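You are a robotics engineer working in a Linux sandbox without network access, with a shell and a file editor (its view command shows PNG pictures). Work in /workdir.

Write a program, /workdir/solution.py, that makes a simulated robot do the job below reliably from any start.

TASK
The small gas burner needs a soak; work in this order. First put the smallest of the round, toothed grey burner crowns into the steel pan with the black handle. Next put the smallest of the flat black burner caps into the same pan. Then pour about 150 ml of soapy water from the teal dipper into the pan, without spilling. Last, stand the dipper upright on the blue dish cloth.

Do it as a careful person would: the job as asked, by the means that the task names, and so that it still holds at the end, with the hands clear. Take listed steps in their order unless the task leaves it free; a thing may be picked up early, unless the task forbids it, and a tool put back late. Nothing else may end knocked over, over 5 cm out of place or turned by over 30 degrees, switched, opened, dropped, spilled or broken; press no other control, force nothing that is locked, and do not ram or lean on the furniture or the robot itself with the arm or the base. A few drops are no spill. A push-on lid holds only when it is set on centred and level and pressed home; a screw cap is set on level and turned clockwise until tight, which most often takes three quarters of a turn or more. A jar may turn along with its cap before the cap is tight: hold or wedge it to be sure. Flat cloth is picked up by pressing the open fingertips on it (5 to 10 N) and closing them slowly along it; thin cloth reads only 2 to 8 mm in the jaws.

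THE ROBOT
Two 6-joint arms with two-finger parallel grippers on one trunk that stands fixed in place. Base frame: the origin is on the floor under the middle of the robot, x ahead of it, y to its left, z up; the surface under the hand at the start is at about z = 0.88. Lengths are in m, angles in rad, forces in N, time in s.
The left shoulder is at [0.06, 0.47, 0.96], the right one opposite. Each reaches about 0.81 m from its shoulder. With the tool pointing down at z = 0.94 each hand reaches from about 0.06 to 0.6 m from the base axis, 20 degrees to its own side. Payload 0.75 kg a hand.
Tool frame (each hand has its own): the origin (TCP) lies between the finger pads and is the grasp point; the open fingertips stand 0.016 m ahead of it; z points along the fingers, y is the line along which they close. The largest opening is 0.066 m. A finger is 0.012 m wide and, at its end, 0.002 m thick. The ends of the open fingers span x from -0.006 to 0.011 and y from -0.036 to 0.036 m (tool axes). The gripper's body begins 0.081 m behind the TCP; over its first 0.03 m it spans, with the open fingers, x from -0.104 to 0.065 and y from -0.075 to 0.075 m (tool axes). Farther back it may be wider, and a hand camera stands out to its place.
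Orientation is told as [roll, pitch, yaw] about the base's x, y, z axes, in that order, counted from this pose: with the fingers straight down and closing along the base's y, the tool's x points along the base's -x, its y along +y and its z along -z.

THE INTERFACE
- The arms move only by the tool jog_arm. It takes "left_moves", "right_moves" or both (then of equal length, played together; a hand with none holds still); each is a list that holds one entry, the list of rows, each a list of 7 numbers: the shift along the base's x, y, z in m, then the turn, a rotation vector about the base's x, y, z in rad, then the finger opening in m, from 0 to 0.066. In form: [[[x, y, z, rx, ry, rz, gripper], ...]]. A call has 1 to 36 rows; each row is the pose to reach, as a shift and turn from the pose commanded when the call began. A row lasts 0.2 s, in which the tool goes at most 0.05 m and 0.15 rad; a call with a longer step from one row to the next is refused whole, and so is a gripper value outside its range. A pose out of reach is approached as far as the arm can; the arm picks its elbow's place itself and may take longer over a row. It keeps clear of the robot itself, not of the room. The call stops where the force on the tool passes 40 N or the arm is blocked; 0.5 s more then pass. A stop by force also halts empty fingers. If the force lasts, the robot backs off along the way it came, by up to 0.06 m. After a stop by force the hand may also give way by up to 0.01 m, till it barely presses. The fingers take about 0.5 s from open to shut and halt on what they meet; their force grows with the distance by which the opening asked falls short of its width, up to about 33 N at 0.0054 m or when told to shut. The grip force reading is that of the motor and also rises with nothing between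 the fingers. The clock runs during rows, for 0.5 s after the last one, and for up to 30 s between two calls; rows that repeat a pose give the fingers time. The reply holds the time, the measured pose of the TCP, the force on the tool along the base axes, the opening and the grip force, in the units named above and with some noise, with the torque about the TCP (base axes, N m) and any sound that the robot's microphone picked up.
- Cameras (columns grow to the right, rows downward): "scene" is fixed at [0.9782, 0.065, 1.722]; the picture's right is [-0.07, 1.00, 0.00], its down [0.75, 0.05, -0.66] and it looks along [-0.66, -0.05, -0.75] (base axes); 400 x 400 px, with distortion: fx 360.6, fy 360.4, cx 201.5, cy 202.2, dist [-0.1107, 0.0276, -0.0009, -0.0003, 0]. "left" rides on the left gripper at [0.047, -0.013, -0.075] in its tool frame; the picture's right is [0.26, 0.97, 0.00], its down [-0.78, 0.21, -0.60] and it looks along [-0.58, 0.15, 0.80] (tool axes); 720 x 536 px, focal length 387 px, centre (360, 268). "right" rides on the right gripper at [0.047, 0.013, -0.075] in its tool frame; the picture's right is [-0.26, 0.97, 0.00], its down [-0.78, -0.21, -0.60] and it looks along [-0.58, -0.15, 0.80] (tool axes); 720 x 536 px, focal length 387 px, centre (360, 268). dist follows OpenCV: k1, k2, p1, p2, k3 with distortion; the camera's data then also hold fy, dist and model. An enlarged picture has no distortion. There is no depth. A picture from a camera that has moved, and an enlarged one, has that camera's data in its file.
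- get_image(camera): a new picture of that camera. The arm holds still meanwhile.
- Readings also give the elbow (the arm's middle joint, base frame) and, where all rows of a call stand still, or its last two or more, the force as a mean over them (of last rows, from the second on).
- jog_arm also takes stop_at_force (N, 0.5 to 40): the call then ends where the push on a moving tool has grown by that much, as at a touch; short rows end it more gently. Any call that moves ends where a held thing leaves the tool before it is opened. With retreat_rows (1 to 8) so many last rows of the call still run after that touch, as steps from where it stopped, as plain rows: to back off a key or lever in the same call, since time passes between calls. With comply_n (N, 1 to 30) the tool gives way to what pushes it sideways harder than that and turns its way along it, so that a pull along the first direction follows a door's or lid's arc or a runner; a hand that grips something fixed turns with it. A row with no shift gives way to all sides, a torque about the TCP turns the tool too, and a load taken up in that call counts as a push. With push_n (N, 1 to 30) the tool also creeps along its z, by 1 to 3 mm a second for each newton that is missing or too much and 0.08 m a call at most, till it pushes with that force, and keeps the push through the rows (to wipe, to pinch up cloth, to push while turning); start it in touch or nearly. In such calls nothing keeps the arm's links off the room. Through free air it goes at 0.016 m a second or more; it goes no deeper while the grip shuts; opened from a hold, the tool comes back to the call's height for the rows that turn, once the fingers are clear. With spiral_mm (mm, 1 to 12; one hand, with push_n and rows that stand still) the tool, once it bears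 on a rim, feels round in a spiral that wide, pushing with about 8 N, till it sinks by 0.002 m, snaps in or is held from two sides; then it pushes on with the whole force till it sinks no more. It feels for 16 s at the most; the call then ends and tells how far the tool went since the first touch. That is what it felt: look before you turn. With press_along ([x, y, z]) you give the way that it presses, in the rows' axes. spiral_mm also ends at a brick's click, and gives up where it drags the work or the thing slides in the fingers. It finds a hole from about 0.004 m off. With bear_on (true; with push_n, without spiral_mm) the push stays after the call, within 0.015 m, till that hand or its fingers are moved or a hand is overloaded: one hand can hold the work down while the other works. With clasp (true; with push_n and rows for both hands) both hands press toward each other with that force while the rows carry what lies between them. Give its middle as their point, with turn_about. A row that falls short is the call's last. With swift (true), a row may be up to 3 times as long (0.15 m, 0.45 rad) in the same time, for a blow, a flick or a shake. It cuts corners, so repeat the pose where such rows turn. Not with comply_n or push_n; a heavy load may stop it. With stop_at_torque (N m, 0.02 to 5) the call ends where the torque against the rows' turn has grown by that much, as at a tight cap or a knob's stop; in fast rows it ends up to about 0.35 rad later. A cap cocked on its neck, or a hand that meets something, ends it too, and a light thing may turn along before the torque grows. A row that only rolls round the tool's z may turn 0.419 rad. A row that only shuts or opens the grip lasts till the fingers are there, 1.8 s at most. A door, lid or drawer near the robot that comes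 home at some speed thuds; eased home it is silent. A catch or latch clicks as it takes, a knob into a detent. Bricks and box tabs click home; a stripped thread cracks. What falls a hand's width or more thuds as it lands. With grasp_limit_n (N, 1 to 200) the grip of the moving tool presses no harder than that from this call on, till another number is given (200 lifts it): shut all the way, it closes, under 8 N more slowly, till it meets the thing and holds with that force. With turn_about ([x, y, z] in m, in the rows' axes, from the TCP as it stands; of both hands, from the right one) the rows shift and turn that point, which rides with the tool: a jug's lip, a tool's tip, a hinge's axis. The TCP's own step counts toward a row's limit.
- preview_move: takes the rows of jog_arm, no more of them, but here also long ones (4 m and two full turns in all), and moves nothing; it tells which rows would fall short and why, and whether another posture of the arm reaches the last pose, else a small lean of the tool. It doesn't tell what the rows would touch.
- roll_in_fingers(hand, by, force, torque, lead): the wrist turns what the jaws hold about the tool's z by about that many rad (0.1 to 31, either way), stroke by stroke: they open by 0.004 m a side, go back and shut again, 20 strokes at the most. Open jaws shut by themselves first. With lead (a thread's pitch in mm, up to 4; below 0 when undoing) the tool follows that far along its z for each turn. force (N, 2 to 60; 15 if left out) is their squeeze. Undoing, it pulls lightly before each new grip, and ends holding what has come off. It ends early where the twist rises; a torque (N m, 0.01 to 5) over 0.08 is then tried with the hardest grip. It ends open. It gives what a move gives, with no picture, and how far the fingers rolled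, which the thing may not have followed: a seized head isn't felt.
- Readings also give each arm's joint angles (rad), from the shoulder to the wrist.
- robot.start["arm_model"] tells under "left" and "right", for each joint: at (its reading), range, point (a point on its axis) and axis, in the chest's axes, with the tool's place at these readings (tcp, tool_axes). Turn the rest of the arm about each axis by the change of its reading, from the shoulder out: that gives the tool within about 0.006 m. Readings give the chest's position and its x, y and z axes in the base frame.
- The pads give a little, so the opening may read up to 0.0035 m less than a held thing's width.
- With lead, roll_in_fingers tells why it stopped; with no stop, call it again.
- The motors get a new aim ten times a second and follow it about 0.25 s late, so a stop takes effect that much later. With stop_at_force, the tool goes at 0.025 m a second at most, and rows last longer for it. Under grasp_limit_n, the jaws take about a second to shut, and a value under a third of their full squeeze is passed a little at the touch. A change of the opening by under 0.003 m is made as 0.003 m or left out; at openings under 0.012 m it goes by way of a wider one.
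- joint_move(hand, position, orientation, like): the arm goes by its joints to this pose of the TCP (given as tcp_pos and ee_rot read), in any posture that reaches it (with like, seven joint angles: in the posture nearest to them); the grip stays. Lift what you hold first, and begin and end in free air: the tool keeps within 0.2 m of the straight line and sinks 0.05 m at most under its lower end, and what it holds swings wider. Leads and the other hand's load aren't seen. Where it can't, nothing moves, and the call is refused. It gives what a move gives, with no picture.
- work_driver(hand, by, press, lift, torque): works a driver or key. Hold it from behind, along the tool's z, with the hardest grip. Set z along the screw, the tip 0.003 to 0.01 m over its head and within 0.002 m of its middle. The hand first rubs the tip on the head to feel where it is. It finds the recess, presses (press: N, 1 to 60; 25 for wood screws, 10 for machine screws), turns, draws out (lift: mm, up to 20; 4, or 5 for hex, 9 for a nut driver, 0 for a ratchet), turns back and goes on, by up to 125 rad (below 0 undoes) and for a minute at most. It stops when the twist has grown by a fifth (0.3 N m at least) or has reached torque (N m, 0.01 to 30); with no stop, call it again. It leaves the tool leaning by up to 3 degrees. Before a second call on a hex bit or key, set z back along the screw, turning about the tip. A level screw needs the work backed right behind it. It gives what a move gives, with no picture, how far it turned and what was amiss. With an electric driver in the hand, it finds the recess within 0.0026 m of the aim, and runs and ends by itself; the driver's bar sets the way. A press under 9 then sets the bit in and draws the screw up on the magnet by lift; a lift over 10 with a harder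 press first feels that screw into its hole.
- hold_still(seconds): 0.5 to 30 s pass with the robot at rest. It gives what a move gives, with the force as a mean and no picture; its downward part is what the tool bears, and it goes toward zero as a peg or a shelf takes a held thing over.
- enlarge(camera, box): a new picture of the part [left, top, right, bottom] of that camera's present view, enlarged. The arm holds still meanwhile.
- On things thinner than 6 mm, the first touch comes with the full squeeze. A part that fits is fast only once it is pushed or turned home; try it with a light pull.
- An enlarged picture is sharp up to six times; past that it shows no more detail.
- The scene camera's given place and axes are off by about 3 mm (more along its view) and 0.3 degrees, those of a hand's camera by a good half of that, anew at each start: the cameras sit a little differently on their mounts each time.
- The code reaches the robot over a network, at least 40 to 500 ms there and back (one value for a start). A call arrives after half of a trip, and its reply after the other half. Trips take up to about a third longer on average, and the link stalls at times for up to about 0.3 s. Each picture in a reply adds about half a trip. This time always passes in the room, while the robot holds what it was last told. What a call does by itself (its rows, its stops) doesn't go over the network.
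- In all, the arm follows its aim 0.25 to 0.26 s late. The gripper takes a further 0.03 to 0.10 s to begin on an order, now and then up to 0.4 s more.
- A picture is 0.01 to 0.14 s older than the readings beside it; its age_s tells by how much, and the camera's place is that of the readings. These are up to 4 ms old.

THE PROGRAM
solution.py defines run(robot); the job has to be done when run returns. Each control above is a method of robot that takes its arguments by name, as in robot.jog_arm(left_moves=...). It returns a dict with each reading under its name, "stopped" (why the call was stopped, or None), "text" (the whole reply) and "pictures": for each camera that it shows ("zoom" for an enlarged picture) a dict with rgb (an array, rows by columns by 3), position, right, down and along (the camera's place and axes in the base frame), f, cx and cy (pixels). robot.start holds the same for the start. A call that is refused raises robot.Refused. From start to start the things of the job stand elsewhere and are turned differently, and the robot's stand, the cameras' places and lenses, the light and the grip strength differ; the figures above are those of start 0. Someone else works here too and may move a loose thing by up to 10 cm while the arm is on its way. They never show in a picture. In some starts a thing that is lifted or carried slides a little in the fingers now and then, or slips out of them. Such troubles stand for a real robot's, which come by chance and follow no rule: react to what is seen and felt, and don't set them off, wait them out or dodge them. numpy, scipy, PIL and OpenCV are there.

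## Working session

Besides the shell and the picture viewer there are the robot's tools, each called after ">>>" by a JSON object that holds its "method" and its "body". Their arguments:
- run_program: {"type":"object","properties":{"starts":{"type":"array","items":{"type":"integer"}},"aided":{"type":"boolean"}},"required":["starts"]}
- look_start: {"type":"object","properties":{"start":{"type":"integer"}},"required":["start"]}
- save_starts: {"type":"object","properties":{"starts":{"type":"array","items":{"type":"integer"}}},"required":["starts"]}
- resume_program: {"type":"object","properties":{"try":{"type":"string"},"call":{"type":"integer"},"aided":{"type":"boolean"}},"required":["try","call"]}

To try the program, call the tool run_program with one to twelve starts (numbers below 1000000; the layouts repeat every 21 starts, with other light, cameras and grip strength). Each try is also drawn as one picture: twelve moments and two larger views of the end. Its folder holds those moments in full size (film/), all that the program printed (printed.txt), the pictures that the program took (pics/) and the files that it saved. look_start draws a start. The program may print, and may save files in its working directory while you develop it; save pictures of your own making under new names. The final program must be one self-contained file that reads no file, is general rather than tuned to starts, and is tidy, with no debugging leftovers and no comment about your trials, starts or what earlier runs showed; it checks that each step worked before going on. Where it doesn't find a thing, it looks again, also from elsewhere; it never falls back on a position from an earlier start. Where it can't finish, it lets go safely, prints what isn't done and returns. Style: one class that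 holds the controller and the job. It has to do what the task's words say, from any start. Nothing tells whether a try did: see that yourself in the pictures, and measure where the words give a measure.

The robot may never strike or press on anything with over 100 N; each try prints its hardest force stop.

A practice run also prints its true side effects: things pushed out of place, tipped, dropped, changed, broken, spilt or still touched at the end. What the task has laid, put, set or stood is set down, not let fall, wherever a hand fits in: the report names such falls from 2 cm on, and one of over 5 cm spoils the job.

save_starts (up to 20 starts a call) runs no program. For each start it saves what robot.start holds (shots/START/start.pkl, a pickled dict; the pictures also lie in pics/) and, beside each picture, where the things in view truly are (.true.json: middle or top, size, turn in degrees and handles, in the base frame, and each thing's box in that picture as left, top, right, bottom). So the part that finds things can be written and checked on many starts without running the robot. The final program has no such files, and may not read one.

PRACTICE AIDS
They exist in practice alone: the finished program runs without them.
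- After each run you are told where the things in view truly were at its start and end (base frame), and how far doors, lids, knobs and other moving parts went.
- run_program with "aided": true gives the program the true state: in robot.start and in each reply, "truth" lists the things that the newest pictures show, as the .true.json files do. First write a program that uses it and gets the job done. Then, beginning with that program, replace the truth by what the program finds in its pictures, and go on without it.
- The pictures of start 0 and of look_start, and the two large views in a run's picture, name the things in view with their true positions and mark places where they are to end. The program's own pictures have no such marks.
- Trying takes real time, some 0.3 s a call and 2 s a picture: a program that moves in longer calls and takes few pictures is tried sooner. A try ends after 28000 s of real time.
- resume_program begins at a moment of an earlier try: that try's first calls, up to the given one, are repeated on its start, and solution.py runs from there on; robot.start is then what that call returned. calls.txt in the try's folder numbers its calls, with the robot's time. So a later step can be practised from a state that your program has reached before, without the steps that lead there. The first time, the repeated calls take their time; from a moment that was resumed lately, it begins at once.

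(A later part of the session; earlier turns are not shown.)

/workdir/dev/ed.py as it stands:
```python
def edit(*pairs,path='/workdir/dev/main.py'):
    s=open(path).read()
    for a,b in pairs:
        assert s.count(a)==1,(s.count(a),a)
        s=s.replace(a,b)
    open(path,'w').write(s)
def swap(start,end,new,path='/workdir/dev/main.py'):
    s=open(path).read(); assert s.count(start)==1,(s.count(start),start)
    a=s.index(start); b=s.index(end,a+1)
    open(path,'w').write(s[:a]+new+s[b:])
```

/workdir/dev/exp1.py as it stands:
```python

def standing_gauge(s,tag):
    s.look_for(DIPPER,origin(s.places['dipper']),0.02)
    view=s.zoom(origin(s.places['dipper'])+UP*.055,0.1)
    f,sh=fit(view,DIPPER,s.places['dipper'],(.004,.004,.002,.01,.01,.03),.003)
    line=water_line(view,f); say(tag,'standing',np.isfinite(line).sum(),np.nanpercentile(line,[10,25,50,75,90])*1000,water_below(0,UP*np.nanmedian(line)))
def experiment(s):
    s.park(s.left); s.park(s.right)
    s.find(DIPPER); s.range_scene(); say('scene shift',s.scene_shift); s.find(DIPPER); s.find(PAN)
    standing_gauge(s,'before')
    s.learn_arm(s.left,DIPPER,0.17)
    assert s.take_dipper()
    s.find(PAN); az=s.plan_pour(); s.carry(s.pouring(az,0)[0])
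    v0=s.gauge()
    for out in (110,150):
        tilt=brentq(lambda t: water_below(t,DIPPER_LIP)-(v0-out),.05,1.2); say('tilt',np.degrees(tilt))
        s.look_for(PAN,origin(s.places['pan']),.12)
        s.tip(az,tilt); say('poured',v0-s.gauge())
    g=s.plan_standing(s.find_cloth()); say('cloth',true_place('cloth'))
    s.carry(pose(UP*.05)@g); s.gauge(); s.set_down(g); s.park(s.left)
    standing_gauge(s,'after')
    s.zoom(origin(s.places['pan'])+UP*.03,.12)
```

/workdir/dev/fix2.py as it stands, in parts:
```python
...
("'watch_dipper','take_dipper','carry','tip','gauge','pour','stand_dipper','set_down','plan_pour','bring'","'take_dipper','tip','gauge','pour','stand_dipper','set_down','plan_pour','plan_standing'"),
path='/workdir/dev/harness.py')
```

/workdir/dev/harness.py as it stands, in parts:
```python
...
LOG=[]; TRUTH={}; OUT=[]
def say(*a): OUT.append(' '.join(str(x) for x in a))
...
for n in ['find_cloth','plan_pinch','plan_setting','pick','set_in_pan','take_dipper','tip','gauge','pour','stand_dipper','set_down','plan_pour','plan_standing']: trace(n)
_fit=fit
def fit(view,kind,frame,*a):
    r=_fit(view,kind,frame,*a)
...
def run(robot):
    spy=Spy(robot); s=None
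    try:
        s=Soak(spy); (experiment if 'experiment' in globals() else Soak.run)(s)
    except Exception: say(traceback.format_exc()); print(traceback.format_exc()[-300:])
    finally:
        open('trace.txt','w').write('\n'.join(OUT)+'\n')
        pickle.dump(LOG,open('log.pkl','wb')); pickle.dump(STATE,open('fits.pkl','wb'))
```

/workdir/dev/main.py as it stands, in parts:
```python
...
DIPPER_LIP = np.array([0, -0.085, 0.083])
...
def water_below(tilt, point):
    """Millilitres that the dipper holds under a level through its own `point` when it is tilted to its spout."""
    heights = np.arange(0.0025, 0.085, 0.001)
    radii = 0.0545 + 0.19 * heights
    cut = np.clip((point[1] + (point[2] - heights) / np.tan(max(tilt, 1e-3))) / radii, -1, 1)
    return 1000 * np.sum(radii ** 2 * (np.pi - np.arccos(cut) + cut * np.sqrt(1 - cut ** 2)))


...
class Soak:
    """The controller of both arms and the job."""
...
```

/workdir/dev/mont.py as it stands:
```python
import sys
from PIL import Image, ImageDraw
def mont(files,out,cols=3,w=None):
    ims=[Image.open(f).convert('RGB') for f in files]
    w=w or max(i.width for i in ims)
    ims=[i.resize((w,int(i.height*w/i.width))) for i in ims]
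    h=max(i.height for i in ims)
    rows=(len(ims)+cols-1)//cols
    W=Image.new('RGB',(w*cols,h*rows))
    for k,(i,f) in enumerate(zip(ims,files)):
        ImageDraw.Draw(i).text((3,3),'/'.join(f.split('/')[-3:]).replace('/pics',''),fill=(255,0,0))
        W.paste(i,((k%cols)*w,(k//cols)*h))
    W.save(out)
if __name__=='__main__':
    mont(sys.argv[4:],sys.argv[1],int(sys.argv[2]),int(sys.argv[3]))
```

```bash
cd /workdir && for k in 0 26; do cut -c1-240 runs/012_start$k/trace.txt | grep -v 'fit pan' | sed 's/  */ /g'; echo; done | head -150
```

```text
[1-1 t6 c0.0] travel(left, <[0.26 0.4698 1.13 ] y180 l0.0>) -> True miss [-0.2 2.9 4. ] [-0.9 0.2 0. ] F [10.3, -1.6, 10.1] m 0.26
[2-2 t12 c0.0] travel(right, <[ 0.26 -0.4702 1.13 ] y180 l0.0>) -> True miss [-1.7 -3.6 4.2] [ 0.9 -0.1 -0.2] F [10.5, -2.4, 10.5] m 0.26
 . fit dipper pic 4 <[0.3843 0.1913 0.88 ] y95 l0.0> share 0.82
[4-4 t12 c0.1] look_for(dipper, [0.389 0.191 0.962], 0.02) -> True err [ 3.2 -7.4 -0. ] yaw 95.3
 . fit dipper pic 5 <[0.3832 0.1912 0.8787] y95 l0.0> share 0.67
scene shift [0.001 0.0001 0.0013]
 . fit dipper pic 6 <[0.3845 0.1915 0.88 ] y95 l0.0> share 0.82
[6-6 t12 c0.1] look_for(dipper, [0.3843 0.1913 0.88 ], 0.03) -> True err [ 3.4 -7.2 -0. ] yaw 95.4
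[8-8 t12 c0.1] look_for(pan, [ 0.422 -0.01 0.951], 0.02) -> True err [ 2.7 -8.9 0. ] yaw -173.2
 . fit dipper pic 9 <[0.3845 0.1916 0.88 ] y95 l0.0> share 0.80
[9-9 t12 c0.1] look_for(dipper, [0.3845 0.1915 0.88 ], 0.02) -> True err [ 3.4 -7.1 -0. ] yaw 95.4
 . fit dipper pic 10 <[0.3839 0.1912 0.8801] y95 l0.8> share 0.64
before standing 69 [57.8286 58.3688 59.1432 60.7347 61.9337] 652.7592143494687
[11-11 t18 c0.0] travel(left, <[0.3082 0.257 1.1661] y139 l11.5>) -> True miss [-3.8 -3.4 -0.9] [-0.1 0.2 -0.1] F [-7.6, 8.1, -8.5] m 0.41
 . fit dipper pic 12 <[0.3922 0.1903 0.883 ] y91 l3.7> share 0.82
[12-12 t18 c0.1] sight(left, dipper) -> True err [ 3.4 -7.2 -0.4] yaw 91.3 dq [-0.3 0.2 -0.2 1.8 2.4 0.2] T [15. -1.6 2.1] m [-0.2 0.1 -0.2]
[13-13 t24 c0.0] travel(left, <[0.3002 0.2193 1.1115] y-156 l22.9>) -> True miss [-1.3 0.6 -0.9] [ 0.5 -1.2 -0.3] F [9.2, -9.1, 7.8] m 0.88
 . fit dipper pic 14 <[0.3896 0.1949 0.8816] y93 l1.7> share 0.63
[14-14 t24 c0.1] sight(left, dipper) -> True err [ 4.6 -5.8 0.1] yaw 93.7 dq [-0.4 0.3 -0.1 2.4 2. 1.2] T [13.9 0.1 2. ] m [ 0.1 0.5 -0.3]
[15-16 t34 c0.0] travel(left, <[0.382 0.25 1.1491] y76 l5.7>) -> True miss [ 0. -1.2 -0.1] [0.7 0.7 0.1] F [-9.4, 6.2, -9.3] m 0.35
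 . fit dipper pic 17 <[0.3811 0.1932 0.8787] y91 l0.8> share 0.49
[17-17 t34 c0.1] sight(left, dipper) -> True err [ 1.5 -6.8 -0.4] yaw 91.8 dq [-0.3 0.2 -0.1 2. 2.2 1.9] T [14.3 -2.9 2.3] m [ 0.1 1.3 -0.4]
 [18-18 t36 c0.0] grip(left, 0.066) -> None gap 0.0659 F [-9.3, 6.4, -7.4] z 1.1499
 . fit dipper pic 19 <[0.3845 0.1915 0.88 ] y95 l0.0> share 0.82
 [19-19 t36 c0.1] look_for(dipper, [0.3826 0.1919 0.8796], 0.03) -> True err [ 3.4 -7.2 -0. ] yaw 95.4
 [20-20 t40 c0.0] travel(left, <[0.3696 0.3487 1.0498] y95 l28.6>) -> True miss [-2.2 4.6 -2.9] [0.6 0.7 0.1] F [12.8, -2.0, 4.3] m 0.78
 [21-21 t42 c0.0] move(left, <[0.3696 0.3487 1.0498] y95 l28.6>, 0.5, 0.003) -> True miss [ 0.1 0.2 -0.2] [-0.2 -0.3 -0. ] F [0.8, 0.1, -5.6] m 0.79
 . fit dipper pic 22 <[0.3835 0.1909 0.8807] y93 l1.2> share 0.69
 [22-22 t42 c0.1] sight(left, dipper) -> True err [ 3.4 -6.8 0.3] yaw 94.3 dq [-0.3 0.4 -0.1 2.1 2. 2.7] T [13.7 -1.9 3. ] m [ 0.3 0.9 -0.6]
 [23-23 t44 c0.0] move(left, <[0.3743 0.3279 1.0106] y94 l28.6>, 0.5, 0.003) -> True miss [-2.1 -0.4 0.4] [ 0.3 -0.1 -0.1] F [0.2, -0.1, 6.5] m 0.93
 . fit dipper pic 24 <[0.3844 0.1911 0.8805] y94 l0.6> share 0.67
 [24-24 t44 c0.1] sight(left, dipper) -> True err [ 3.4 -7.2 0.2] yaw 94.5 dq [-0.3 0.5 -0.1 2.1 1.9 3. ] T [13.5 -1.7 3.3] m [ 0.3 0.7 -0.7]
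 [25-25 t47 c0.0] move(left, <[0.3754 0.3083 0.9754] y94 l28.6>, 0.4, 0.002) -> True miss [-1.1 0.5 0.4] [0.4 0.3 0.1] F [1.2, 2.0, 7.0] m 0.93
 . fit dipper pic 26 <[0.3843 0.1915 0.88 ] y95 l0.0> share 0.72
 [26-26 t47 c0.1] look_for(dipper, [0.3845 0.1915 0.8802], 0.12) -> True err [ 3.2 -7.2 -0. ] yaw 94.6
 [27-27 t50 c0.0] move(left, <[0.377 0.2868 0.9359] y94 l28.6>, 0.4, 0.002) -> True miss [-0.6 1. -0.8] [-0.1 0.2 0. ] F [2.3, 1.0, 7.3] m 0.87
 . fit dipper pic 28 <[0.3844 0.1915 0.88 ] y95 l0.0> share 0.63
 [28-28 t50 c0.1] look_for(dipper, [0.3845 0.1915 0.8802], 0.12) -> True err [ 3.3 -7.2 -0. ] yaw 95.4
 [29-29 t53 c0.0] grip(left, 0) -> None gap 0.0178 F [0.1, -0.8, 4.6] z 0.9338
 . fit dipper pic 30 <[0.3835 0.1913 0.8801] y95 l1.0> share 0.60
 [30-30 t53 c0.0] watch_dipper() -> view D <[0.3835 0.1913 0.8801] y95 l1.0> tiltxy [-0.6 0.9] true tilt 1 yaw 96.0 foot [0.878, 0.972] low 0.8791 dH [ 6.2 -7.3 -0.4] gap 0.0178
 [31-32 t58 c0.0] move(left, <[0.3762 0.2878 0.9618] y95 l28.9>, 0.15, 0.006) -> True miss [1.6 0.5 0.2] [0. 0.1 0.4] F [4.7, -2.1, -12.3] m 0.92
 . fit dipper pic 33 <[0.3864 0.1914 0.9089] y96 l1.1> share 0.59
 [33-33 t58 c0.0] watch_dipper() -> view D <[0.3864 0.1914 0.9089] y96 l1.1> tiltxy [-0.6 0.9] true tilt 1 yaw 97.0 foot [0.905, 0.999] low 0.9079 dH [ 7.1 -7.3 1.5] gap 0.0178
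[18-33 t58 c0.6] take_dipper() -> True 
[34-34 t58 c0.1] look_for(pan, [ 0.4197 -0.0089 0.88 ], 0.03) -> True err [ 2.7 -8.9 0. ] yaw -173.5
[35-34 t58 c0.0] plan_pour() -> 0.1745 
 [35-35 t66 c0.0] bring([..], 0.6) -> True D <[ 0.3215 -0.0283 0.9979] y99 l1.4> tiltxy [-1.2 0.7] true tilt 5 yaw 99.0 foot [0.978, 1.091] low 0.9965 dH [ 4.5 -7.2 4.1] gap 0.0187
[35-35 t66 c0.2] carry(<[ 0.3291 -0.0248 0.995 ] y100 l0.0>) -> None D <[ 0.3215 -0.0283 0.9979] y99 l1.4> tiltxy [-1.2 0.7] true tilt 5 yaw 99.0 foot [0.978, 1.091] low 0.9965 dH [ 4.5 -7.2 4.1] gap 0.0187
 . fit dipper pic 37 <[ 0.3281 -0.0231 0.9897] y98 l4.5> share 0.62
 [37-37 t69 c0.1] watch_dipper() -> view D <[ 0.3281 -0.0231 0.9897] y98 l4.5> tiltxy [ 2.1 -4. ] true tilt 5 yaw 99.0 foot [0.979, 1.092] low 0.9854 dH [ 7.4 -7.4 3.3] gap 0.0187
[36-37 t69 c0.1] gauge() -> 639.2 
tilt 22.00487722462721
[38-38 t69 c0.1] look_for(pan, [ 0.4197 -0.0088 0.88 ], 0.12) -> True err [ 2. -9. 0.] yaw -173.5
 [39-39 t74 c0.0] bring([..], 0.5) -> True D <[ 0.3328 -0.0216 0.9729] y101 l17.3> tiltxy [ 1.1 17.3] true tilt 17 yaw 102.0 foot [0.944, 1.084] low 0.9563 dH [ 6.4 -7. 1.9] gap 0.0187
 . fit dipper pic 40 <[ 0.3343 -0.0217 0.9735] y101 l17.3> share 0.52
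 [40-40 t74 c0.0] watch_dipper() -> view D <[ 0.3343 -0.0217 0.9735] y101 l17.3> tiltxy [ 0.4 17.3] true tilt 17 yaw 102.0 foot [0.944, 1.084] low 0.9568 dH [ 8.8 -6. 0.7] gap 0.0187
 [41-41 t76 c0.0] move(left, <[0.3257 0.0714 1.0346] y113 l36.5>, 0.3, 0.003) -> True miss [ 0.1 0.3 -2.1] [0. 0.3 0. ] F [-1.5, 0.8, -11.7] m 0.95
 [42-42 t79 c0.0] bring([..], 0.12) -> True D <[ 0.3327 -0.025 0.9836] y100 l21.3> tiltxy [-0.2 21.3] true tilt 21 yaw 102.0 foot [0.949, 1.095] low 0.9632 dH [ 8.6 -6.6 0.5] gap 0.0187
 . fit dipper pic 43 <[ 0.3338 -0.0249 0.9841] y100 l21.2> share 0.48
 [43-43 t79 c0.1] watch_dipper() -> view D <[ 0.3338 -0.0249 0.9841] y100 l21.2> tiltxy [-0.2 21.2] true tilt 21 yaw 102.0 foot [0.949, 1.095] low 0.9639 dH [ 9. -6.6 1.2] gap 0.0187
 . fit dipper pic 45 <[ 0.3342 -0.0252 0.9845] y100 l21.2> share 0.48
 [45-45 t82 c0.0] watch_dipper() -> view D <[ 0.3342 -0.0252 0.9845] y100 l21.2> tiltxy [-0.2 21.2] true tilt 21 yaw 102.0 foot [0.949, 1.095] low 0.9642 dH [ 9.3 -6.8 1.4] gap 0.0187
 . fit dipper pic 47 <[ 0.3345 -0.0255 0.9846] y100 l21.3> share 0.47
 [47-47 t85 c0.1] watch_dipper() -> view D <[ 0.3345 -0.0255 0.9846] y100 l21.3> tiltxy [-0.3 21.3] true tilt 21 yaw 102.0 foot [0.949, 1.096] low 0.9643 dH [ 8.7 -6. 1.3] gap 0.0187
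 [49-49 t90 c0.0] bring([..], 0.5) -> True D <[ 0.3305 -0.0236 0.9668] y100 l18.1> tiltxy [ 1.1 18.1] true tilt 18 yaw 102.0 foot [0.935, 1.08] low 0.9494 dH [ 9.1 -6.7 1.3] gap 0.0187
 [51-51 t97 c0.0] bring([..], 0.5) -> True D <[ 0.3249 -0.026 0.9973] y99 l0.6> tiltxy [-0.5 0.3] true tilt 0 yaw 101.0 foot [0.992, 1.084] low 0.9967 dH [10. -5.9 3.1] gap 0.0187
[39-51 t97 c0.3] tip(0.1745, 0.3841) -> None 
 . fit dipper pic 53 <[ 0.3232 -0.0253 0.9959] y99 l0.2> share 0.60
 [53-53 t99 c0.0] watch_dipper() -> view D <[ 0.3232 -0.0253 0.9959] y99 l0.2> tiltxy [0.2 0.1] true tilt 0 yaw 101.0 foot [0.992, 1.084] low 0.9957 dH [ 7.3 -6.4 3.3] gap 0.0187
[52-53 t99 c0.1] gauge() -> 639.3 
poured -0.05993389150910389
tilt 23.9113092320656
[54-54 t99 c0.1] look_for(pan, [ 0.419 -0.009 0.88 ], 0.12) -> True err [ 2. -9. 0.] yaw -173.6
 [55-55 t103 c0.0] bring([..], 0.5) -> True D <[ 0.3324 -0.0217 0.9835] y101 l16.7> tiltxy [ 0.2 16.7] true tilt 16 yaw 102.0 foot [0.956, 1.091] low 0.9674 dH [ 7.6 -7. 1.5] gap 0.0187
 . fit dipper pic 56 <[ 0.3332 -0.0222 0.9843] y100 l16.8> share 0.51
 [56-56 t103 c0.0] watch_dipper() -> view D <[ 0.3332 -0.0222 0.9843] y100 l16.8> tiltxy [-0.6 16.8] true tilt 16 yaw 102.0 foot [0.956, 1.091] low 0.9681 dH [10.2 -6.2 0.3] gap 0.0187
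 [57-58 t107 c0.0] move(left, <[0.3251 0.071 1.0346] y113 l36.6>, 0.3, 0.003) -> True miss [-0.8 -0.1 -1.4] [ 0.3 0.3 -0.2] F [-6.9, 6.2, -5.4] m 0.96
 [59-59 t112 c0.0] bring([..], 0.12) -> True D <[ 0.3344 -0.0236 0.9819] y100 l23.4> tiltxy [ 0.2 23.4] true tilt 23 yaw 102.0 foot [0.943, 1.097] low 0.9597 dH [10.3 -6.2 0.7] gap 0.0187
 . fit dipper pic 60 <[ 0.3368 -0.0233 0.9829] y101 l22.8> share 0.46
 [60-60 t112 c0.0] watch_dipper() -> view D <[ 0.3368 -0.0233 0.9829] y101 l22.8> tiltxy [ 0.2 22.8] true tilt 23 yaw 102.0 foot [0.943, 1.097] low 0.9612 dH [11.1 -6.1 2. ] gap 0.0187
 . fit dipper pic 62 <[ 0.3374 -0.0235 0.9835] y101 l22.7> share 0.46
 [62-62 t115 c0.0] watch_dipper() -> view D <[ 0.3374 -0.0235 0.9835] y101 l22.7> tiltxy [ 0.2 22.7] true tilt 23 yaw 102.0 foot [0.943, 1.097] low 0.9618 dH [10.7 -6.3 2.6] gap 0.0187
 . fit dipper pic 64 <[ 0.3379 -0.0237 0.9837] y101 l22.7> share 0.46
 [64-64 t118 c0.0] watch_dipper() -> view D <[ 0.3379 -0.0237 0.9837] y101 l22.7> tiltxy [ 0.1 22.7] true tilt 23 yaw 102.0 foot [0.943, 1.097] low 0.9620 dH [11.1 -6.4 1.7] gap 0.0187
 [66-66 t123 c0.0] bring([..], 0.5) -> True D <[ 0.3317 -0.0248 0.9703] y100 l18.1> tiltxy [ 0.5 18.1] true tilt 18 yaw 102.0 foot [0.934, 1.08] low 0.9529 dH [11.8 -6.2 3.4] gap 0.0187
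 [68-68 t129 c0.0] bring([..], 0.5) -> True D <[ 0.3246 -0.0262 0.9956] y99 l0.5> tiltxy [0. 0.5] true tilt 1 yaw 101.0 foot [0.985, 1.082] low 0.9951 dH [11. -5.8 6.6] gap 0.0187
[55-68 t129 c0.3] tip(0.1745, 0.4173) -> None 
 . fit dipper pic 70 <[ 0.3221 -0.0257 0.9906] y100 l1.2> share 0.59
 [70-70 t132 c0.1] watch_dipper() -> view D <[ 0.3221 -0.0257 0.9906] y100 l1.2> tiltxy [0.9 0.8] true tilt 1 yaw 101.0 foot [0.986, 1.082] low 0.9895 dH [ 8.1 -6.7 3.7] gap 0.0187
[69-70 t132 c0.1] gauge() -> 639.2 
poured 0.0
[71-71 t132 c0.0] find_cloth() -> [0.632 0.104 0.88 ] 
[72-71 t132 c0.0] plan_standing([0.632 0.104 0.88 ]) -> <[0.632 0.104 0.88 ] y150 l0.0> 
cloth [0.628 0.113 0.88 ]
 [72-72 t140 c0.0] bring([..], 0.6) -> True D <[0.6297 0.1009 0.9388] y150 l1.4> tiltxy [-1.3 0.5] true tilt 2 yaw 151.0 foot [0.934, 1.036] low 0.9375 dH [ 7.8 -4.8 -1.2] gap 0.0187
[72-72 t140 c0.2] carry(<[0.632 0.104 0.93 ] y150 l0.0>) -> None D <[0.6297 0.1009 0.9388] y150 l1.4> tiltxy [-1.3 0.5] true tilt 2 yaw 151.0 foot [0.934, 1.036] low 0.9375 dH [ 7.8 -4.8 -1.2] gap 0.0187
 . fit dipper pic 74 <[0.6291 0.1006 0.9415] y150 l1.9> share 0.56
 [74-74 t143 c0.0] watch_dipper() -> view D <[0.6291 0.1006 0.9415] y150 l1.9> tiltxy [-1.7 0.8] true tilt 2 yaw 151.0 foot [0.932, 1.033] low 0.9397 dH [ 7. -4.2 2.5] gap 0.0187
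[73-74 t143 c0.0] gauge() -> 639.2 
 . fit dipper pic 75 <[0.629 0.1007 0.9414] y150 l1.9> share 0.57
 [75-75 t143 c0.0] watch_dipper() -> view D <[0.629 0.1007 0.9414] y150 l1.9> tiltxy [-1.7 0.8] true tilt 2 yaw 151.0 foot [0.932, 1.033] low 0.9396 dH [ 7.1 -3.9 2.4] gap 0.0187
 [76-76 t146 c0.0] move(left, <[0.5478 0.1473 0.955 ] y153 l31.5>, 0.3, 0.004) -> True miss [ 0.5 -0.3 0.6] [-0. 0. -0.5] F [0.4, -0.3, 0.2] m 0.70
 . fit dipper pic 77 <[0.6326 0.1025 0.9026] y149 l0.2> share 0.56
 [77-77 t146 c0.0] watch_dipper() -> view D <[0.6326 0.1025 0.9026] y149 l0.2> tiltxy [-0.2 -0. ] true tilt 1 yaw 151.0 foot [0.898, 0.992] low 0.9024 dH [ 7. -4.7 3.1] gap 0.0187
 [78-78 t149 c0.0] move(left, <[0.5474 0.1476 0.9394] y153 l31.3>, 0.3, 0.004) -> True miss [-0.2 -0. 0. ] [-0.2 0. 0. ] F [-1.6, 1.0, 0.8] m 0.69
 . fit dipper pic 79 <[0.6318 0.1042 0.8853] y150 l0.3> share 0.55
 [79-79 t149 c0.0] watch_dipper() -> view D <[0.6318 0.1042 0.8853] y150 l0.3> tiltxy [0. 0.3] true tilt 0 yaw 152.0 foot [0.882, 0.974] low 0.8850 dH [ 6.9 -4.3 3.4] gap 0.0187
 [80-80 t151 c0.0] move(left, <[0.5474 0.1475 0.929 ] y153 l31.4>, 0.12) -> True miss [ 2.5 -0.1 6.6] [-0.5 -0.8 0.3] F [3.7, -2.3, 5.5] m 0.68
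 [81-81 t154 c0.0] grip(left, 0.066) -> None gap 0.0657 F [0.0, 1.4, 3.2] z 0.9356
 [82-82 t157 c0.0] move(left, <[0.5058 0.1775 1.0201] y153 l32.3>, 0.5) -> True miss [3.6 0.5 0.9] [ 0.3 -0.4 0. ] F [14.9, -10.1, 1.1] m 0.93
[75-82 t157 c0.2] set_down(<[0.632 0.104 0.88 ] y150 l0.0>) -> None 
[83-83 t164 c0.0] travel(left, <[0.26 0.4698 1.13 ] y180 l0.0>) -> True miss [-0.8 6. 8.8] [ 0.3 -1.3 1.3] F [9.8, -0.5, 7.2] m 0.30
 . fit dipper pic 84 <[0.6337 0.1041 0.88 ] y152 l0.0> share 0.86
[84-84 t164 c0.1] look_for(dipper, [0.6354 0.104 0.88 ], 0.02) -> True err [ 3.5 -7.5 0. ] yaw 151.7
 . fit dipper pic 85 <[0.6346 0.1037 0.8831] y152 l0.3> share 0.62
after standing 69 [55.094 56.8716 58.4017 59.5772 61.59 ] 639.233626826516

[1-1 t6 c0.0] travel(left, <[0.26 0.4699 1.13 ] y180 l0.0>) -> True miss [-1. 2.9 4.7] [-1. 0. 0.1] F [9.1, -1.4, 9.3] m 0.26
[2-2 t10 c0.0] travel(right, <[ 0.26 -0.4701 1.13 ] y180 l0.0>) -> True miss [-0.2 -1.4 2.1] [ 0.7 0.3 -0. ] F [10.3, 2.2, 9.4] m 0.27
 . fit dipper pic 4 <[0.2959 0.2154 0.88 ] y76 l0.0> share 0.91
[4-4 t10 c0.1] look_for(dipper, [0.297 0.213 0.962], 0.02) -> True err [0.3 5. 0. ] yaw 75.8
 . fit dipper pic 5 <[0.2975 0.214 0.8816] y75 l0.0> share 0.75
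scene shift [-0.0016 0.0015 -0.0016]
 . fit dipper pic 6 <[0.2958 0.2155 0.88 ] y76 l0.0> share 0.91
[6-6 t10 c0.1] look_for(dipper, [0.2959 0.2154 0.88 ], 0.03) -> True err [ 0.2 5.1 -0. ] yaw 75.8
[8-8 t10 c0.1] look_for(pan, [ 0.442 -0.056 0.951], 0.02) -> True err [1.2 3.4 0. ] yaw -1.0
 . fit dipper pic 9 <[0.2958 0.2155 0.88 ] y76 l0.0> share 0.92
[9-9 t10 c0.1] look_for(dipper, [0.2958 0.2155 0.88 ], 0.02) -> True err [ 0.2 5. -0. ] yaw 75.8
 . fit dipper pic 10 <[0.2947 0.2166 0.8789] y75 l0.4> share 0.71
before standing 69 [57.4383 57.7205 58.6238 60.483 61.7492] 652.7592143494687
[11-11 t19 c0.0] travel(left, <[0.2274 0.2892 1.1661] y133 l11.5>) -> True miss [-3.5 -2.9 -0.6] [ 0. 0.3 -0.5] F [-3.5, 7.0, -10.0] m 0.38
 . fit dipper pic 12 <[0.2669 0.2135 0.8719] y72 l3.9> share 0.72
[12-12 t19 c0.1] sight(left, dipper) -> True err [ 0. 5.1 -0.1] yaw 73.1 dq [ 0.1 -0.2 -0.3 -3. -1.8 -0.2] T [-1.8 -2. 0.6] m [-0. -0.1 -0.1]
[13-13 t25 c0.0] travel(left, <[0.215 0.2527 1.1118] y-162 l22.9>) -> True miss [-1.5 1.5 2.1] [-0.1 -1.5 0. ] F [5.4, -4.3, 4.2] m 0.75
 . fit dipper pic 14 <[0.3027 0.2185 0.8804] y74 l1.1> share 0.69
[14-14 t25 c0.1] sight(left, dipper) -> True err [ 2.8 6.4 -0.1] yaw 74.9 dq [ 0.1 -0.1 -0.2 -2.7 -2.3 0.4] T [-4.7 -0. 0.7] m [ 0.6 0.5 -0.1]
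[15-16 t36 c0.0] travel(left, <[0.301 0.2739 1.1489] y70 l5.7>) -> True miss [ 0.6 -0.9 -1.3] [1.3 1.1 0.4] F [-9.2, 6.1, -9.7] m 0.30
 . fit dipper pic 17 <[0.2935 0.216 0.8844] y73 l0.5> share 0.48
[17-17 t36 c0.1] sight(left, dipper) -> True err [-0.6 5.5 1.1] yaw 73.6 dq [ 0.2 0.3 -0.2 -2.9 -2.8 0.7] T [-7.2 0.9 0.3] m [ 0.5 0.7 -0.1]
 [18-18 t38 c0.0] grip(left, 0.066) -> None gap 0.066 F [-7.3, 5.0, -8.1] z 1.1461
 . fit dipper pic 19 <[0.2958 0.2156 0.88 ] y76 l0.0> share 0.92
 [19-19 t38 c0.1] look_for(dipper, [0.295 0.216 0.8811], 0.03) -> True err [ 0.2 5.1 -0. ] yaw 75.8
 [20-20 t42 c0.0] travel(left, <[0.3345 0.3687 1.0498] y76 l28.6>) -> True miss [-2.9 1.8 -1.9] [ 0.8 0.6 -0. ] F [1.5, 0.1, 6.5] m 0.50
 [21-21 t44 c0.0] move(left, <[0.3345 0.3687 1.0498] y76 l28.6>, 0.5, 0.003) -> True miss [ 0.3 1.7 -0.9] [ 0.2 0.1 -0.1] F [-11.3, 1.0, -5.4] m 0.51
 . fit dipper pic 22 <[0.3 0.2145 0.8857] y75 l1.5> share 0.72
 [22-22 t44 c0.1] sight(left, dipper) -> True err [1.6 5. 1. ] yaw 76.1 dq [ 0.3 0.4 -0.1 -3.6 -2.9 2. ] T [-10.4 -1.1 0.5] m [ 0.5 0.4 -0.2]
 [23-23 t47 c0.0] move(left, <[0.3298 0.3479 1.0113] y76 l28.6>, 0.5, 0.003) -> True miss [-1.3 0.9 -0.3] [ 0. 0.1 -0.1] F [2.0, 1.2, 5.8] m 0.65
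 . fit dipper pic 24 <[0.2977 0.2151 0.8818] y76 l0.8> share 0.65
 [24-24 t47 c0.1] sight(left, dipper) -> True err [1.4 4.8 0.5] yaw 76.5 dq [ 0.4 0.5 -0.1 -3.7 -2.9 2.5] T [-11.3 -1.5 0.8] m [ 0.5 0.2 -0.2]
```

```bash
cd /workdir && cut -c1-240 runs/012_start26/trace.txt | grep -v 'fit ' | sed 's/  */ /g' | tail -52 | cut -c1-200; cd runs; python3 ../dev/mont.py /tmp/m.png 4 380 $(ls 012_start0/pics/*zoom.png | sed -n '6p;12p;14p;16p;20p;24p;25p;27p') $(ls 012_start26/pics/*zoom.png | sed -n '6p;12p;14p;16p;20p;24p;25p;27p')
```

```text
[34-35 t71 c0.2] carry(<[ 0.3491 -0.0565 0.995 ] y90 l0.0>) -> None D <[ 0.3427 -0.0614 0.996 ] y89 l1.0> tiltxy [-0.9 0.5] true tilt 1 yaw 90.0 foot [0.991, 1.089] low 0.9949 dH [5.9 4.8 1.9] gap 0.0
 [37-37 t74 c0.0] watch_dipper() -> view D <[ 0.3387 -0.0621 0.9949] y89 l1.0> tiltxy [-1. 0.4] true tilt 1 yaw 90.0 foot [0.991, 1.089] low 0.9939 dH [ 3. 4.2 -0.4] gap 0.0185
[36-37 t74 c0.1] gauge() -> 652.8 
tilt 21.358748191034444
[38-38 t74 c0.1] look_for(pan, [ 0.4411 -0.0565 0.88 ], 0.12) -> True err [ 0.5 3.7 -0. ] yaw 2.6
 [39-39 t79 c0.0] bring([..], 0.5) -> True D <[ 0.3537 -0.0553 0.9723] y91 l17.5> tiltxy [ 0.7 17.5] true tilt 17 yaw 93.0 foot [0.946, 1.084] low 0.9555 dH [ 4.4 5.2 -0.8] gap 0.0185
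 [40-40 t79 c0.1] watch_dipper() -> view D <[ 0.3539 -0.0552 0.9714] y92 l17.5> tiltxy [ 1.6 17.4] true tilt 17 yaw 93.0 foot [0.946, 1.084] low 0.9546 dH [1.9 4.3 0.4] gap 0.0185
 [41-41 t82 c0.0] move(left, <[0.3717 0.0395 1.0308] y101 l35.2>, 0.3, 0.003) -> True miss [-0.3 -0.2 1.1] [ 0.2 0.1 -0.2] F [-13.2, 10.3, -8.5] m 0.64
 [42-42 t85 c0.0] bring([..], 0.12) -> True D <[ 0.3526 -0.0565 0.9798] y90 l21.4> tiltxy [-0.1 21.4] true tilt 21 yaw 91.0 foot [0.947, 1.092] low 0.9594 dH [1.9 3.8 1.1] gap 0.0185
 [43-43 t85 c0.1] watch_dipper() -> view D <[ 0.353 -0.0565 0.979 ] y91 l21.3> tiltxy [ 0.5 21.3] true tilt 21 yaw 91.0 foot [0.947, 1.092] low 0.9586 dH [-0.6 3.6 1.5] gap 0.0185
 [45-45 t88 c0.1] watch_dipper() -> view D <[ 0.3535 -0.0566 0.9793] y92 l21.3> tiltxy [ 0.5 21.3] true tilt 21 yaw 91.0 foot [0.948, 1.092] low 0.9590 dH [-0.4 3.5 1.8] gap 0.0185
 [47-47 t92 c0.1] watch_dipper() -> view D <[ 0.3539 -0.0568 0.9793] y92 l21.3> tiltxy [ 0.5 21.3] true tilt 21 yaw 91.0 foot [0.948, 1.092] low 0.9590 dH [-0.4 4.3 2. ] gap 0.0185
 [49-49 t97 c0.0] bring([..], 0.5) -> True D <[ 0.3524 -0.0564 0.9655] y90 l18.0> tiltxy [ 1. 18.] true tilt 17 yaw 90.0 foot [0.941, 1.076] low 0.9483 dH [-1. 4.3 0.9] gap 0.0185
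 [51-51 t104 c0.0] bring([..], 0.5) -> True D <[ 0.3471 -0.0565 0.9975] y89 l0.3> tiltxy [-0.3 0. ] true tilt 2 yaw 88.0 foot [0.996, 1.097] low 0.9972 dH [-0.8 4.9 -1.3] gap 0.0185
[39-51 t104 c0.3] tip(0, 0.3728) -> None 
 [53-53 t107 c0.0] watch_dipper() -> view D <[ 0.3448 -0.0576 1.0011] y88 l1.3> tiltxy [-1.3 -0.1] true tilt 2 yaw 88.0 foot [0.996, 1.097] low 0.9998 dH [0. 5.2 0.1] gap 0.0185
[52-53 t107 c0.1] gauge() -> 646.6 
poured 6.151218964548889
tilt 23.26778585997125
[54-54 t107 c0.1] look_for(pan, [ 0.4405 -0.0563 0.88 ], 0.12) -> True err [ 0.4 3.8 -0. ] yaw 2.3
 [55-55 t112 c0.0] bring([..], 0.5) -> True D <[ 0.3504 -0.057 0.9869] y91 l16.3> tiltxy [-0.3 16.3] true tilt 15 yaw 90.0 foot [0.961, 1.094] low 0.9711 dH [0.2 3.7 1.8] gap 0.0185
 [56-56 t112 c0.0] watch_dipper() -> view D <[ 0.3514 -0.0559 0.9845] y92 l16.1> tiltxy [ 0.7 16.1] true tilt 15 yaw 90.0 foot [0.961, 1.094] low 0.9690 dH [-2.6 3.7 1.9] gap 0.0185
 [57-57 t114 c0.0] move(left, <[0.3745 0.0395 1.03 ] y99 l35.9>, 0.3, 0.003) -> True miss [ 0.8 -0.4 -0.3] [0.3 0.1 0.3] F [-20.9, 15.9, -14.2] m 0.62
 [58-58 t119 c0.0] bring([..], 0.12) -> True D <[ 0.3531 -0.0553 0.9831] y90 l23.1> tiltxy [-0. 23.1] true tilt 23 yaw 89.0 foot [0.946, 1.096] low 0.9611 dH [-1.9 3.8 3.5] gap 0.0185
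 [59-59 t119 c0.1] watch_dipper() -> view D <[ 0.3538 -0.0551 0.9816] y91 l23.2> tiltxy [ 0.4 23.2] true tilt 23 yaw 89.0 foot [0.946, 1.096] low 0.9596 dH [-2.3 3.6 3.1] gap 0.0185
 [61-61 t122 c0.1] watch_dipper() -> view D <[ 0.3542 -0.0553 0.982 ] y91 l23.1> tiltxy [ 0.6 23.1] true tilt 23 yaw 89.0 foot [0.946, 1.097] low 0.9600 dH [-3.9 4.4 2.8] gap 0.0185
 [63-63 t125 c0.1] watch_dipper() -> view D <[ 0.3546 -0.0555 0.9821] y92 l23.1> tiltxy [ 1.1 23.1] true tilt 22 yaw 89.0 foot [0.946, 1.097] low 0.9601 dH [-6.5 4.1 4.1] gap 0.0185
 [65-65 t131 c0.0] bring([..], 0.5) -> True D <[ 0.3502 -0.0553 0.9627] y90 l18.6> tiltxy [ 1.1 18.6] true tilt 18 yaw 87.0 foot [0.935, 1.076] low 0.9448 dH [-6.4 4.2 2.9] gap 0.0185
 [67-67 t138 c0.0] bring([..], 0.5) -> True D <[ 0.3459 -0.0573 0.997 ] y89 l0.3> tiltxy [-0.1 -0.3] true tilt 2 yaw 85.0 foot [0.995, 1.095] low 0.9967 dH [-7.8 4.9 -1.3] gap 0.0185
[55-67 t138 c0.3] tip(0, 0.4061) -> None 
 [69-69 t140 c0.0] watch_dipper() -> view D <[ 0.3441 -0.058 1. ] y87 l1.1> tiltxy [-1.1 -0.3] true tilt 2 yaw 85.0 foot [0.995, 1.096] low 0.9989 dH [-4.6 5.4 -0.5] gap 0.0185
[68-69 t140 c0.1] gauge() -> 639.2 
poured 13.52558752295272
[70-70 t140 c0.0] find_cloth() -> [0.628 0.116 0.88 ] 
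[71-70 t140 c0.0] plan_standing([0.628 0.116 0.88 ]) -> <[0.628 0.116 0.88 ] y150 l0.0> 
cloth [0.628 0.113 0.88 ]
 [71-72 t152 c0.0] bring([..], 0.6) -> True D <[0.6246 0.1134 0.934 ] y149 l1.0> tiltxy [-0.7 0.7] true tilt 2 yaw 147.0 foot [0.932, 1.031] low 0.9330 dH [-1. -1.5 -1.7] gap 0.0185
[71-72 t152 c0.2] carry(<[0.628 0.116 0.93 ] y150 l0.0>) -> None D <[0.6246 0.1134 0.934 ] y149 l1.0> tiltxy [-0.7 0.7] true tilt 2 yaw 147.0 foot [0.932, 1.031] low 0.9330 dH [-1. -1.5 -1.7] gap 0.01
 [74-74 t155 c0.0] watch_dipper() -> view D <[0.6242 0.1169 0.9337] y148 l1.2> tiltxy [-1.1 -0.5] true tilt 1 yaw 147.0 foot [0.93, 1.029] low 0.9326 dH [ 0.4 4.3 -0.8] gap 0.0185
[73-74 t155 c0.1] gauge() -> 625.8 
 [75-75 t155 c0.0] watch_dipper() -> view D <[0.6241 0.1169 0.9335] y148 l1.1> tiltxy [-1. -0.5] true tilt 1 yaw 147.0 foot [0.93, 1.029] low 0.9324 dH [ 0.5 3.4 -0.9] gap 0.0185
 [76-76 t159 c0.0] move(left, <[0.5492 0.1675 0.9567] y151 l30.5>, 0.3, 0.004) -> True miss [-0.7 -1.7 2.8] [ 0.2 -0.1 -0.2] F [1.5, 0.0, 0.8] m 0.66
 [77-77 t159 c0.0] watch_dipper() -> view D <[0.6273 0.1138 0.9038] y150 l0.3> tiltxy [-0.2 -0.1] true tilt 1 yaw 150.0 foot [0.904, 0.997] low 0.9036 dH [ 0.2 3.6 -0.7] gap 0.0185
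 [78-78 t161 c0.0] move(left, <[0.5494 0.1678 0.942 ] y150 l30.3>, 0.3, 0.004) -> True miss [ 0.1 -2. 1.1] [-0.1 -0.2 0. ] F [0.9, -1.1, 1.3] m 0.64
 [79-79 t161 c0.0] watch_dipper() -> view D <[0.6284 0.1145 0.8871] y150 l0.2> tiltxy [-0.1 -0.2] true tilt 0 yaw 150.0 foot [0.887, 0.98] low 0.8869 dH [ 0.3 3.9 -1.1] gap 0.0185
 [80-80 t165 c0.0] move(left, <[0.5492 0.1673 0.9311] y151 l30.3>, 0.12) -> True miss [0.3 0.3 3. ] [-0.3 -0.6 -0. ] F [4.8, -3.8, 3.4] m 0.64
 [81-81 t167 c0.0] grip(left, 0.066) -> None gap 0.066 F [-1.1, -0.3, 2.9] z 0.9344
 [82-82 t170 c0.0] move(left, <[0.5063 0.1953 1.02 ] y151 l31.1>, 0.5) -> True miss [3.3 1.3 2.7] [-0.3 -0.1 0.4] F [16.5, -9.1, 1.8] m 0.88
[75-82 t170 c0.2] set_down(<[0.628 0.116 0.88 ] y150 l0.0>) -> None 
[83-83 t177 c0.0] travel(left, <[0.26 0.4699 1.13 ] y180 l0.0>) -> True miss [ 0.3 7.8 12.3] [ 1.2 -1.5 2.1] F [10.4, -1.2, 8.1] m 0.22
[84-84 t177 c0.1] look_for(dipper, [0.6289 0.116 0.88 ], 0.02) -> True err [ 1.2 3.9 -1. ] yaw 149.5
after standing 50 [55.3864 56.575 58.1355 59.3932 60.2104] 639.233626826516
```

View /tmp/m.png

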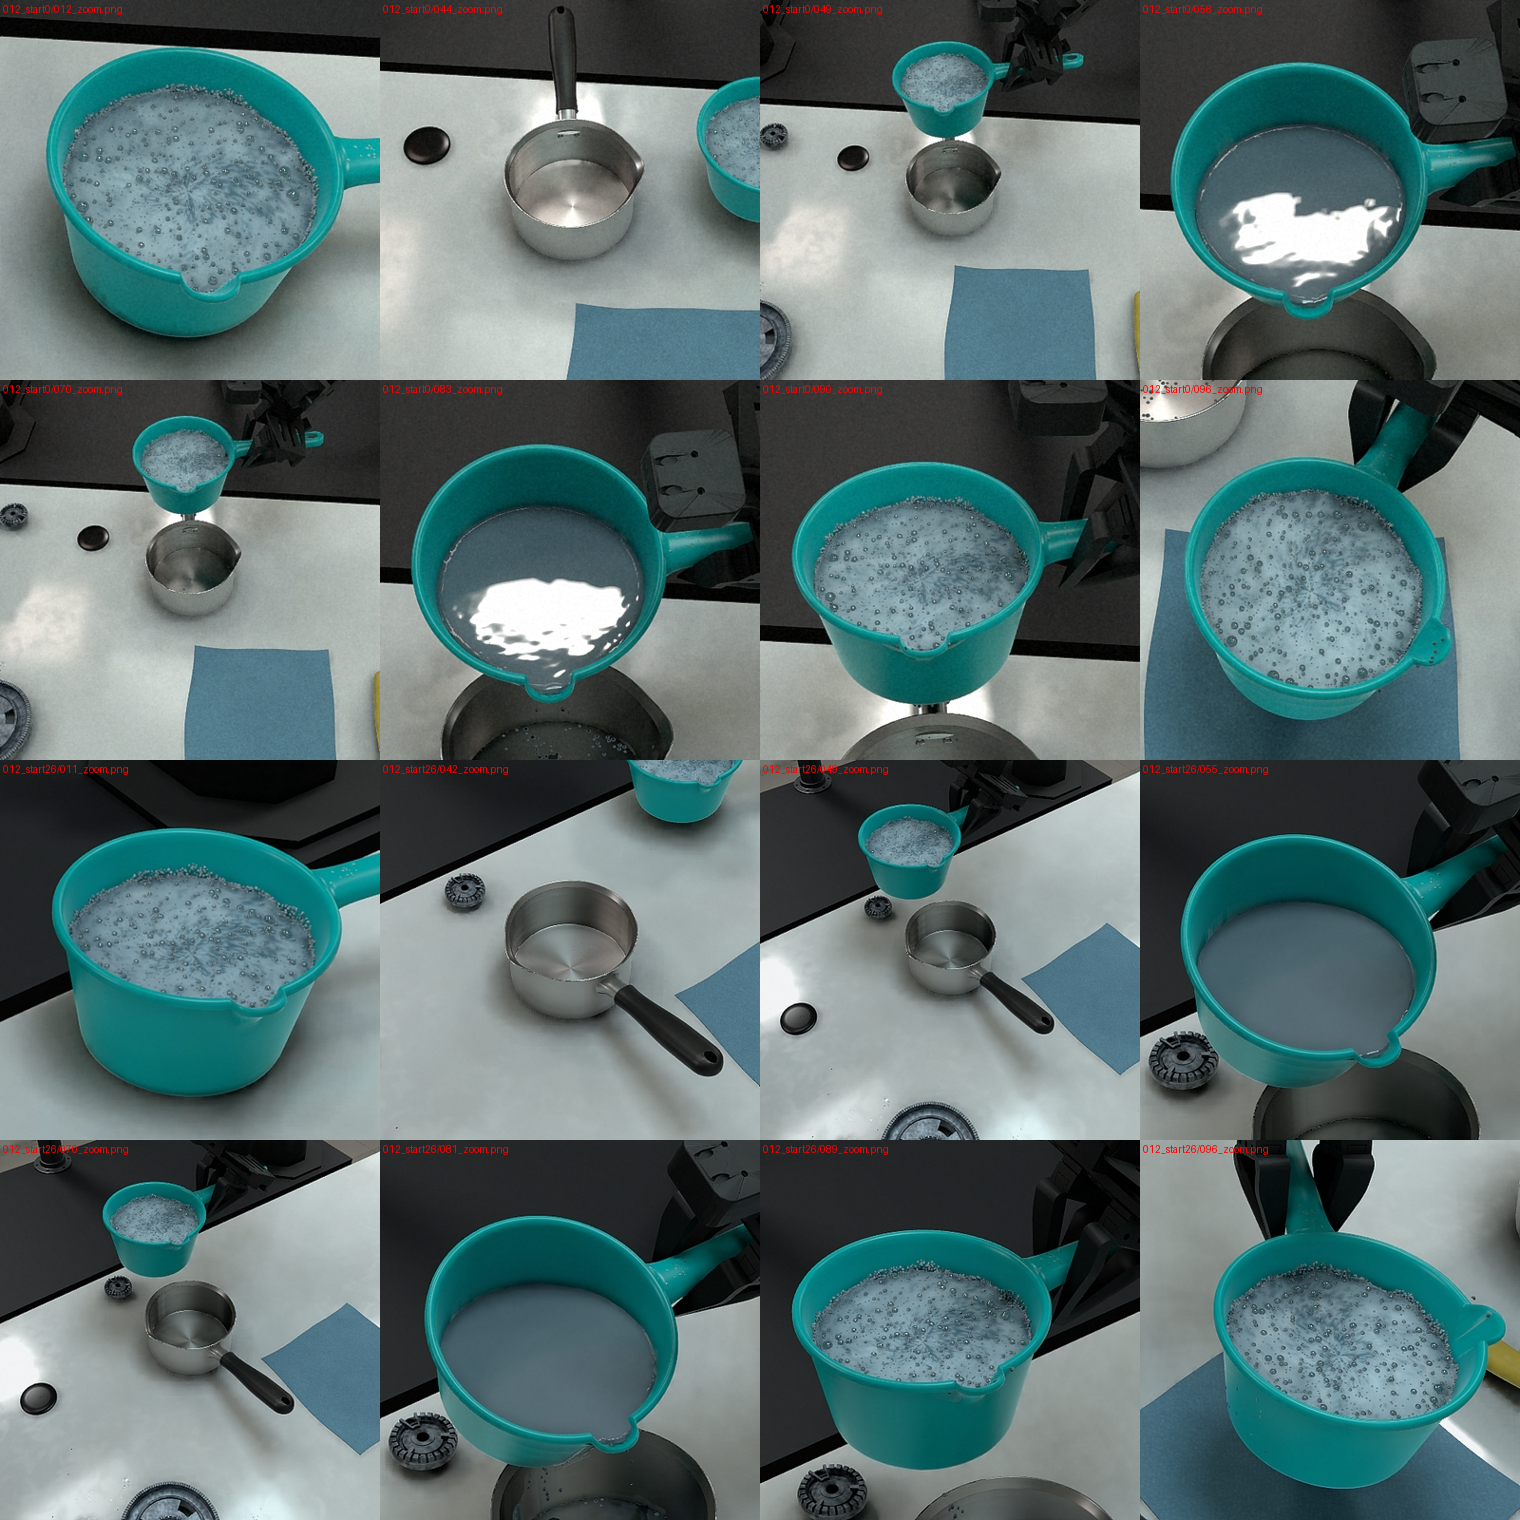

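```bash
cd /workdir/dev && cat > fix4.py <<'EOF'
from ed import *
edit(("np.tan(max(tilt, 1e-3))","np.tan(max(tilt, 0.03))"))
edit(("_fit=fit\n","""JOGS=[]
_jog=Soak.jog
def jog(s,arm,path):
    b=(arm.angles.copy(),arm.asked.copy(),arm.slack.copy()); r=_jog(s,arm,path)
    JOGS.append((len(LOG)-1,arm.name,getattr(arm.holding,'name',None),*b,np.array(path),arm.angles.copy(),arm.asked.copy(),arm.slack.copy())); return r
Soak.jog=jog
_fit=fit
"""),("pickle.dump(STATE,open('fits.pkl','wb'))","pickle.dump(STATE,open('fits.pkl','wb')); pickle.dump(JOGS,open('jogs.pkl','wb'))"),path='/workdir/dev/harness.py')
EOF
python3 fix4.py; python3 - <<'EOF'
s=open('/workdir/dev/exp1.py').read()
s=s.replace("""    for out in (110,150):
        tilt=brentq(lambda t: water_below(t,DIPPER_LIP)-(v0-out),.05,1.2); say('tilt',np.degrees(tilt))
""","""    for tilt in np.radians([26,29,32]):
""")
open('/workdir/dev/exp1.py','w').write(s)
EOF
cd .. && cat dev/main.py dev/harness.py dev/exp1.py > solution.py
```

```text
(no output)
```

>>> {"method": "run_program", "body": {"starts": [20,6,12], "aided": true}}

```text
start 20: the program ran to its end; ended at 79 s after 41 calls; force stops 0; side effects: dipper is still touched; picture: runs/013_start20/film.png
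truly, at the start (base frame, m): small burner crown middle [0.426, -0.32, 0.89], turned 122.0 degrees; milk pan middle [0.482, -0.081, 0.929], turned 3.0 degrees; small burner cap middle [0.403, -0.22, 0.882], turned -134.0 degrees; water dipper middle [0.427, 0.167, 0.925], turned -93.0 degrees; dish cloth middle [0.628, 0.113, 0.881], its own corners [[0.521, 0.209, 0.881], [0.529, 0.013, 0.881], [0.728, 0.02, 0.881], [0.72, 0.217, 0.881]], 100% lying open; washing up bowl middle [0.685, 0.505, 0.955], turned 0.0 degrees
truly, at the end (base frame, m): small burner crown middle [0.426, -0.32, 0.89], turned 122.0 degrees; milk pan middle [0.482, -0.081, 0.929], turned 3.0 degrees; small burner cap middle [0.403, -0.22, 0.882], turned -134.0 degrees; water dipper middle [0.44, 0.157, 0.95], turned -94.0 degrees; dish cloth middle [0.628, 0.113, 0.881], its own corners [[0.521, 0.209, 0.881], [0.529, 0.013, 0.881], [0.728, 0.02, 0.881], [0.72, 0.217, 0.881]], 100% lying open; dish brush middle [0.68, 0.275, 0.9], turned -4.0 degrees; wok burner ring middle [0.615, -0.528, 0.883], turned -90.0 degrees; washing up bowl middle [0.685, 0.505, 0.955], turned 0.0 degrees

                                   ~~~~~~~^^^^^^^^^^^^^^^^^^^^
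  File "solution.py", line 996, in g
    try: r=f(s,*a,**k)
           ~^^^^^^^^^^
  File "solution.py", line 872, in carry
    raise RuntimeError('there is no way to carry the dipper')
RuntimeError: there is no way to carry the dipper

start 6: the program ran to its end; ended at 204 s after 104 calls; force stops 0; side effects: none; picture: runs/013_start6/film.png
truly, at the start (base frame, m): small burner crown middle [0.343, -0.082, 0.89], turned -143.0 degrees; milk pan middle [0.515, 0.036, 0.929], turned 0.0 degrees; small burner cap middle [0.479, -0.231, 0.882], turned 126.0 degrees; water dipper middle [0.348, 0.298, 0.925], turned -11.0 degrees; dish cloth middle [0.628, 0.213, 0.881], its own corners [[0.521, 0.309, 0.881], [0.529, 0.113, 0.881], [0.728, 0.12, 0.881], [0.72, 0.317, 0.881]], 100% lying open
truly, at the end (base frame, m): small burner crown middle [0.343, -0.082, 0.89], turned -143.0 degrees; milk pan middle [0.515, 0.036, 0.929], turned 0.0 degrees; small burner cap middle [0.479, -0.231, 0.882], turned 126.0 degrees; water dipper middle [0.575, 0.247, 0.926], turned 151.0 degrees; dish cloth middle [0.627, 0.214, 0.881], its own corners [[0.521, 0.309, 0.881], [0.53, 0.112, 0.881], [0.728, 0.121, 0.881], [0.718, 0.318, 0.881]], 100% lying open; wok burner ring middle [0.615, -0.428, 0.883], turned -90.0 degrees
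truly, parts that move: top drawer slides from 0 (shut) to 475 (open) mm: 0 at the start, 0 to 0 on the way, 0 at the end

start 12: the program ran to its end; ended at 236 s after 112 calls; force stops 9, the hardest at 40 N; side effects: dipper tipped; milk pan was pushed out of place; wipe cloth was pushed out of place; picture: runs/013_start12/film.png
truly, at the start (base frame, m): small burner crown middle [0.303, -0.32, 0.89], turned -33.0 degrees; milk pan middle [0.354, -0.121, 0.929], turned -151.0 degrees; small burner cap middle [0.492, -0.328, 0.882], turned 0.0 degrees; water dipper middle [0.383, 0.194, 0.925], turned 110.0 degrees; dish cloth middle [0.628, 0.063, 0.881], its own corners [[0.521, 0.159, 0.881], [0.529, -0.037, 0.881], [0.728, -0.03, 0.881], [0.72, 0.167, 0.881]], 100% lying open; washing up bowl middle [0.685, 0.455, 0.955], turned 0.0 degrees
truly, at the end (base frame, m): small burner crown middle [0.303, -0.32, 0.89], turned -33.0 degrees; milk pan middle [0.567, 0.017, 0.929], turned -139.0 degrees; small burner cap middle [0.492, -0.328, 0.882], turned 0.0 degrees; water dipper middle [0.581, 0.093, 0.94], turned 151.0 degrees; dish cloth middle [0.707, 0.144, 0.886], its own corners [[0.584, 0.211, 0.881], [0.684, 0.087, 0.881], [0.812, 0.06, 0.881], [0.755, 0.233, 0.912]], 78% lying open; wok burner ring middle [0.615, -0.578, 0.883], turned -90.0 degrees
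```

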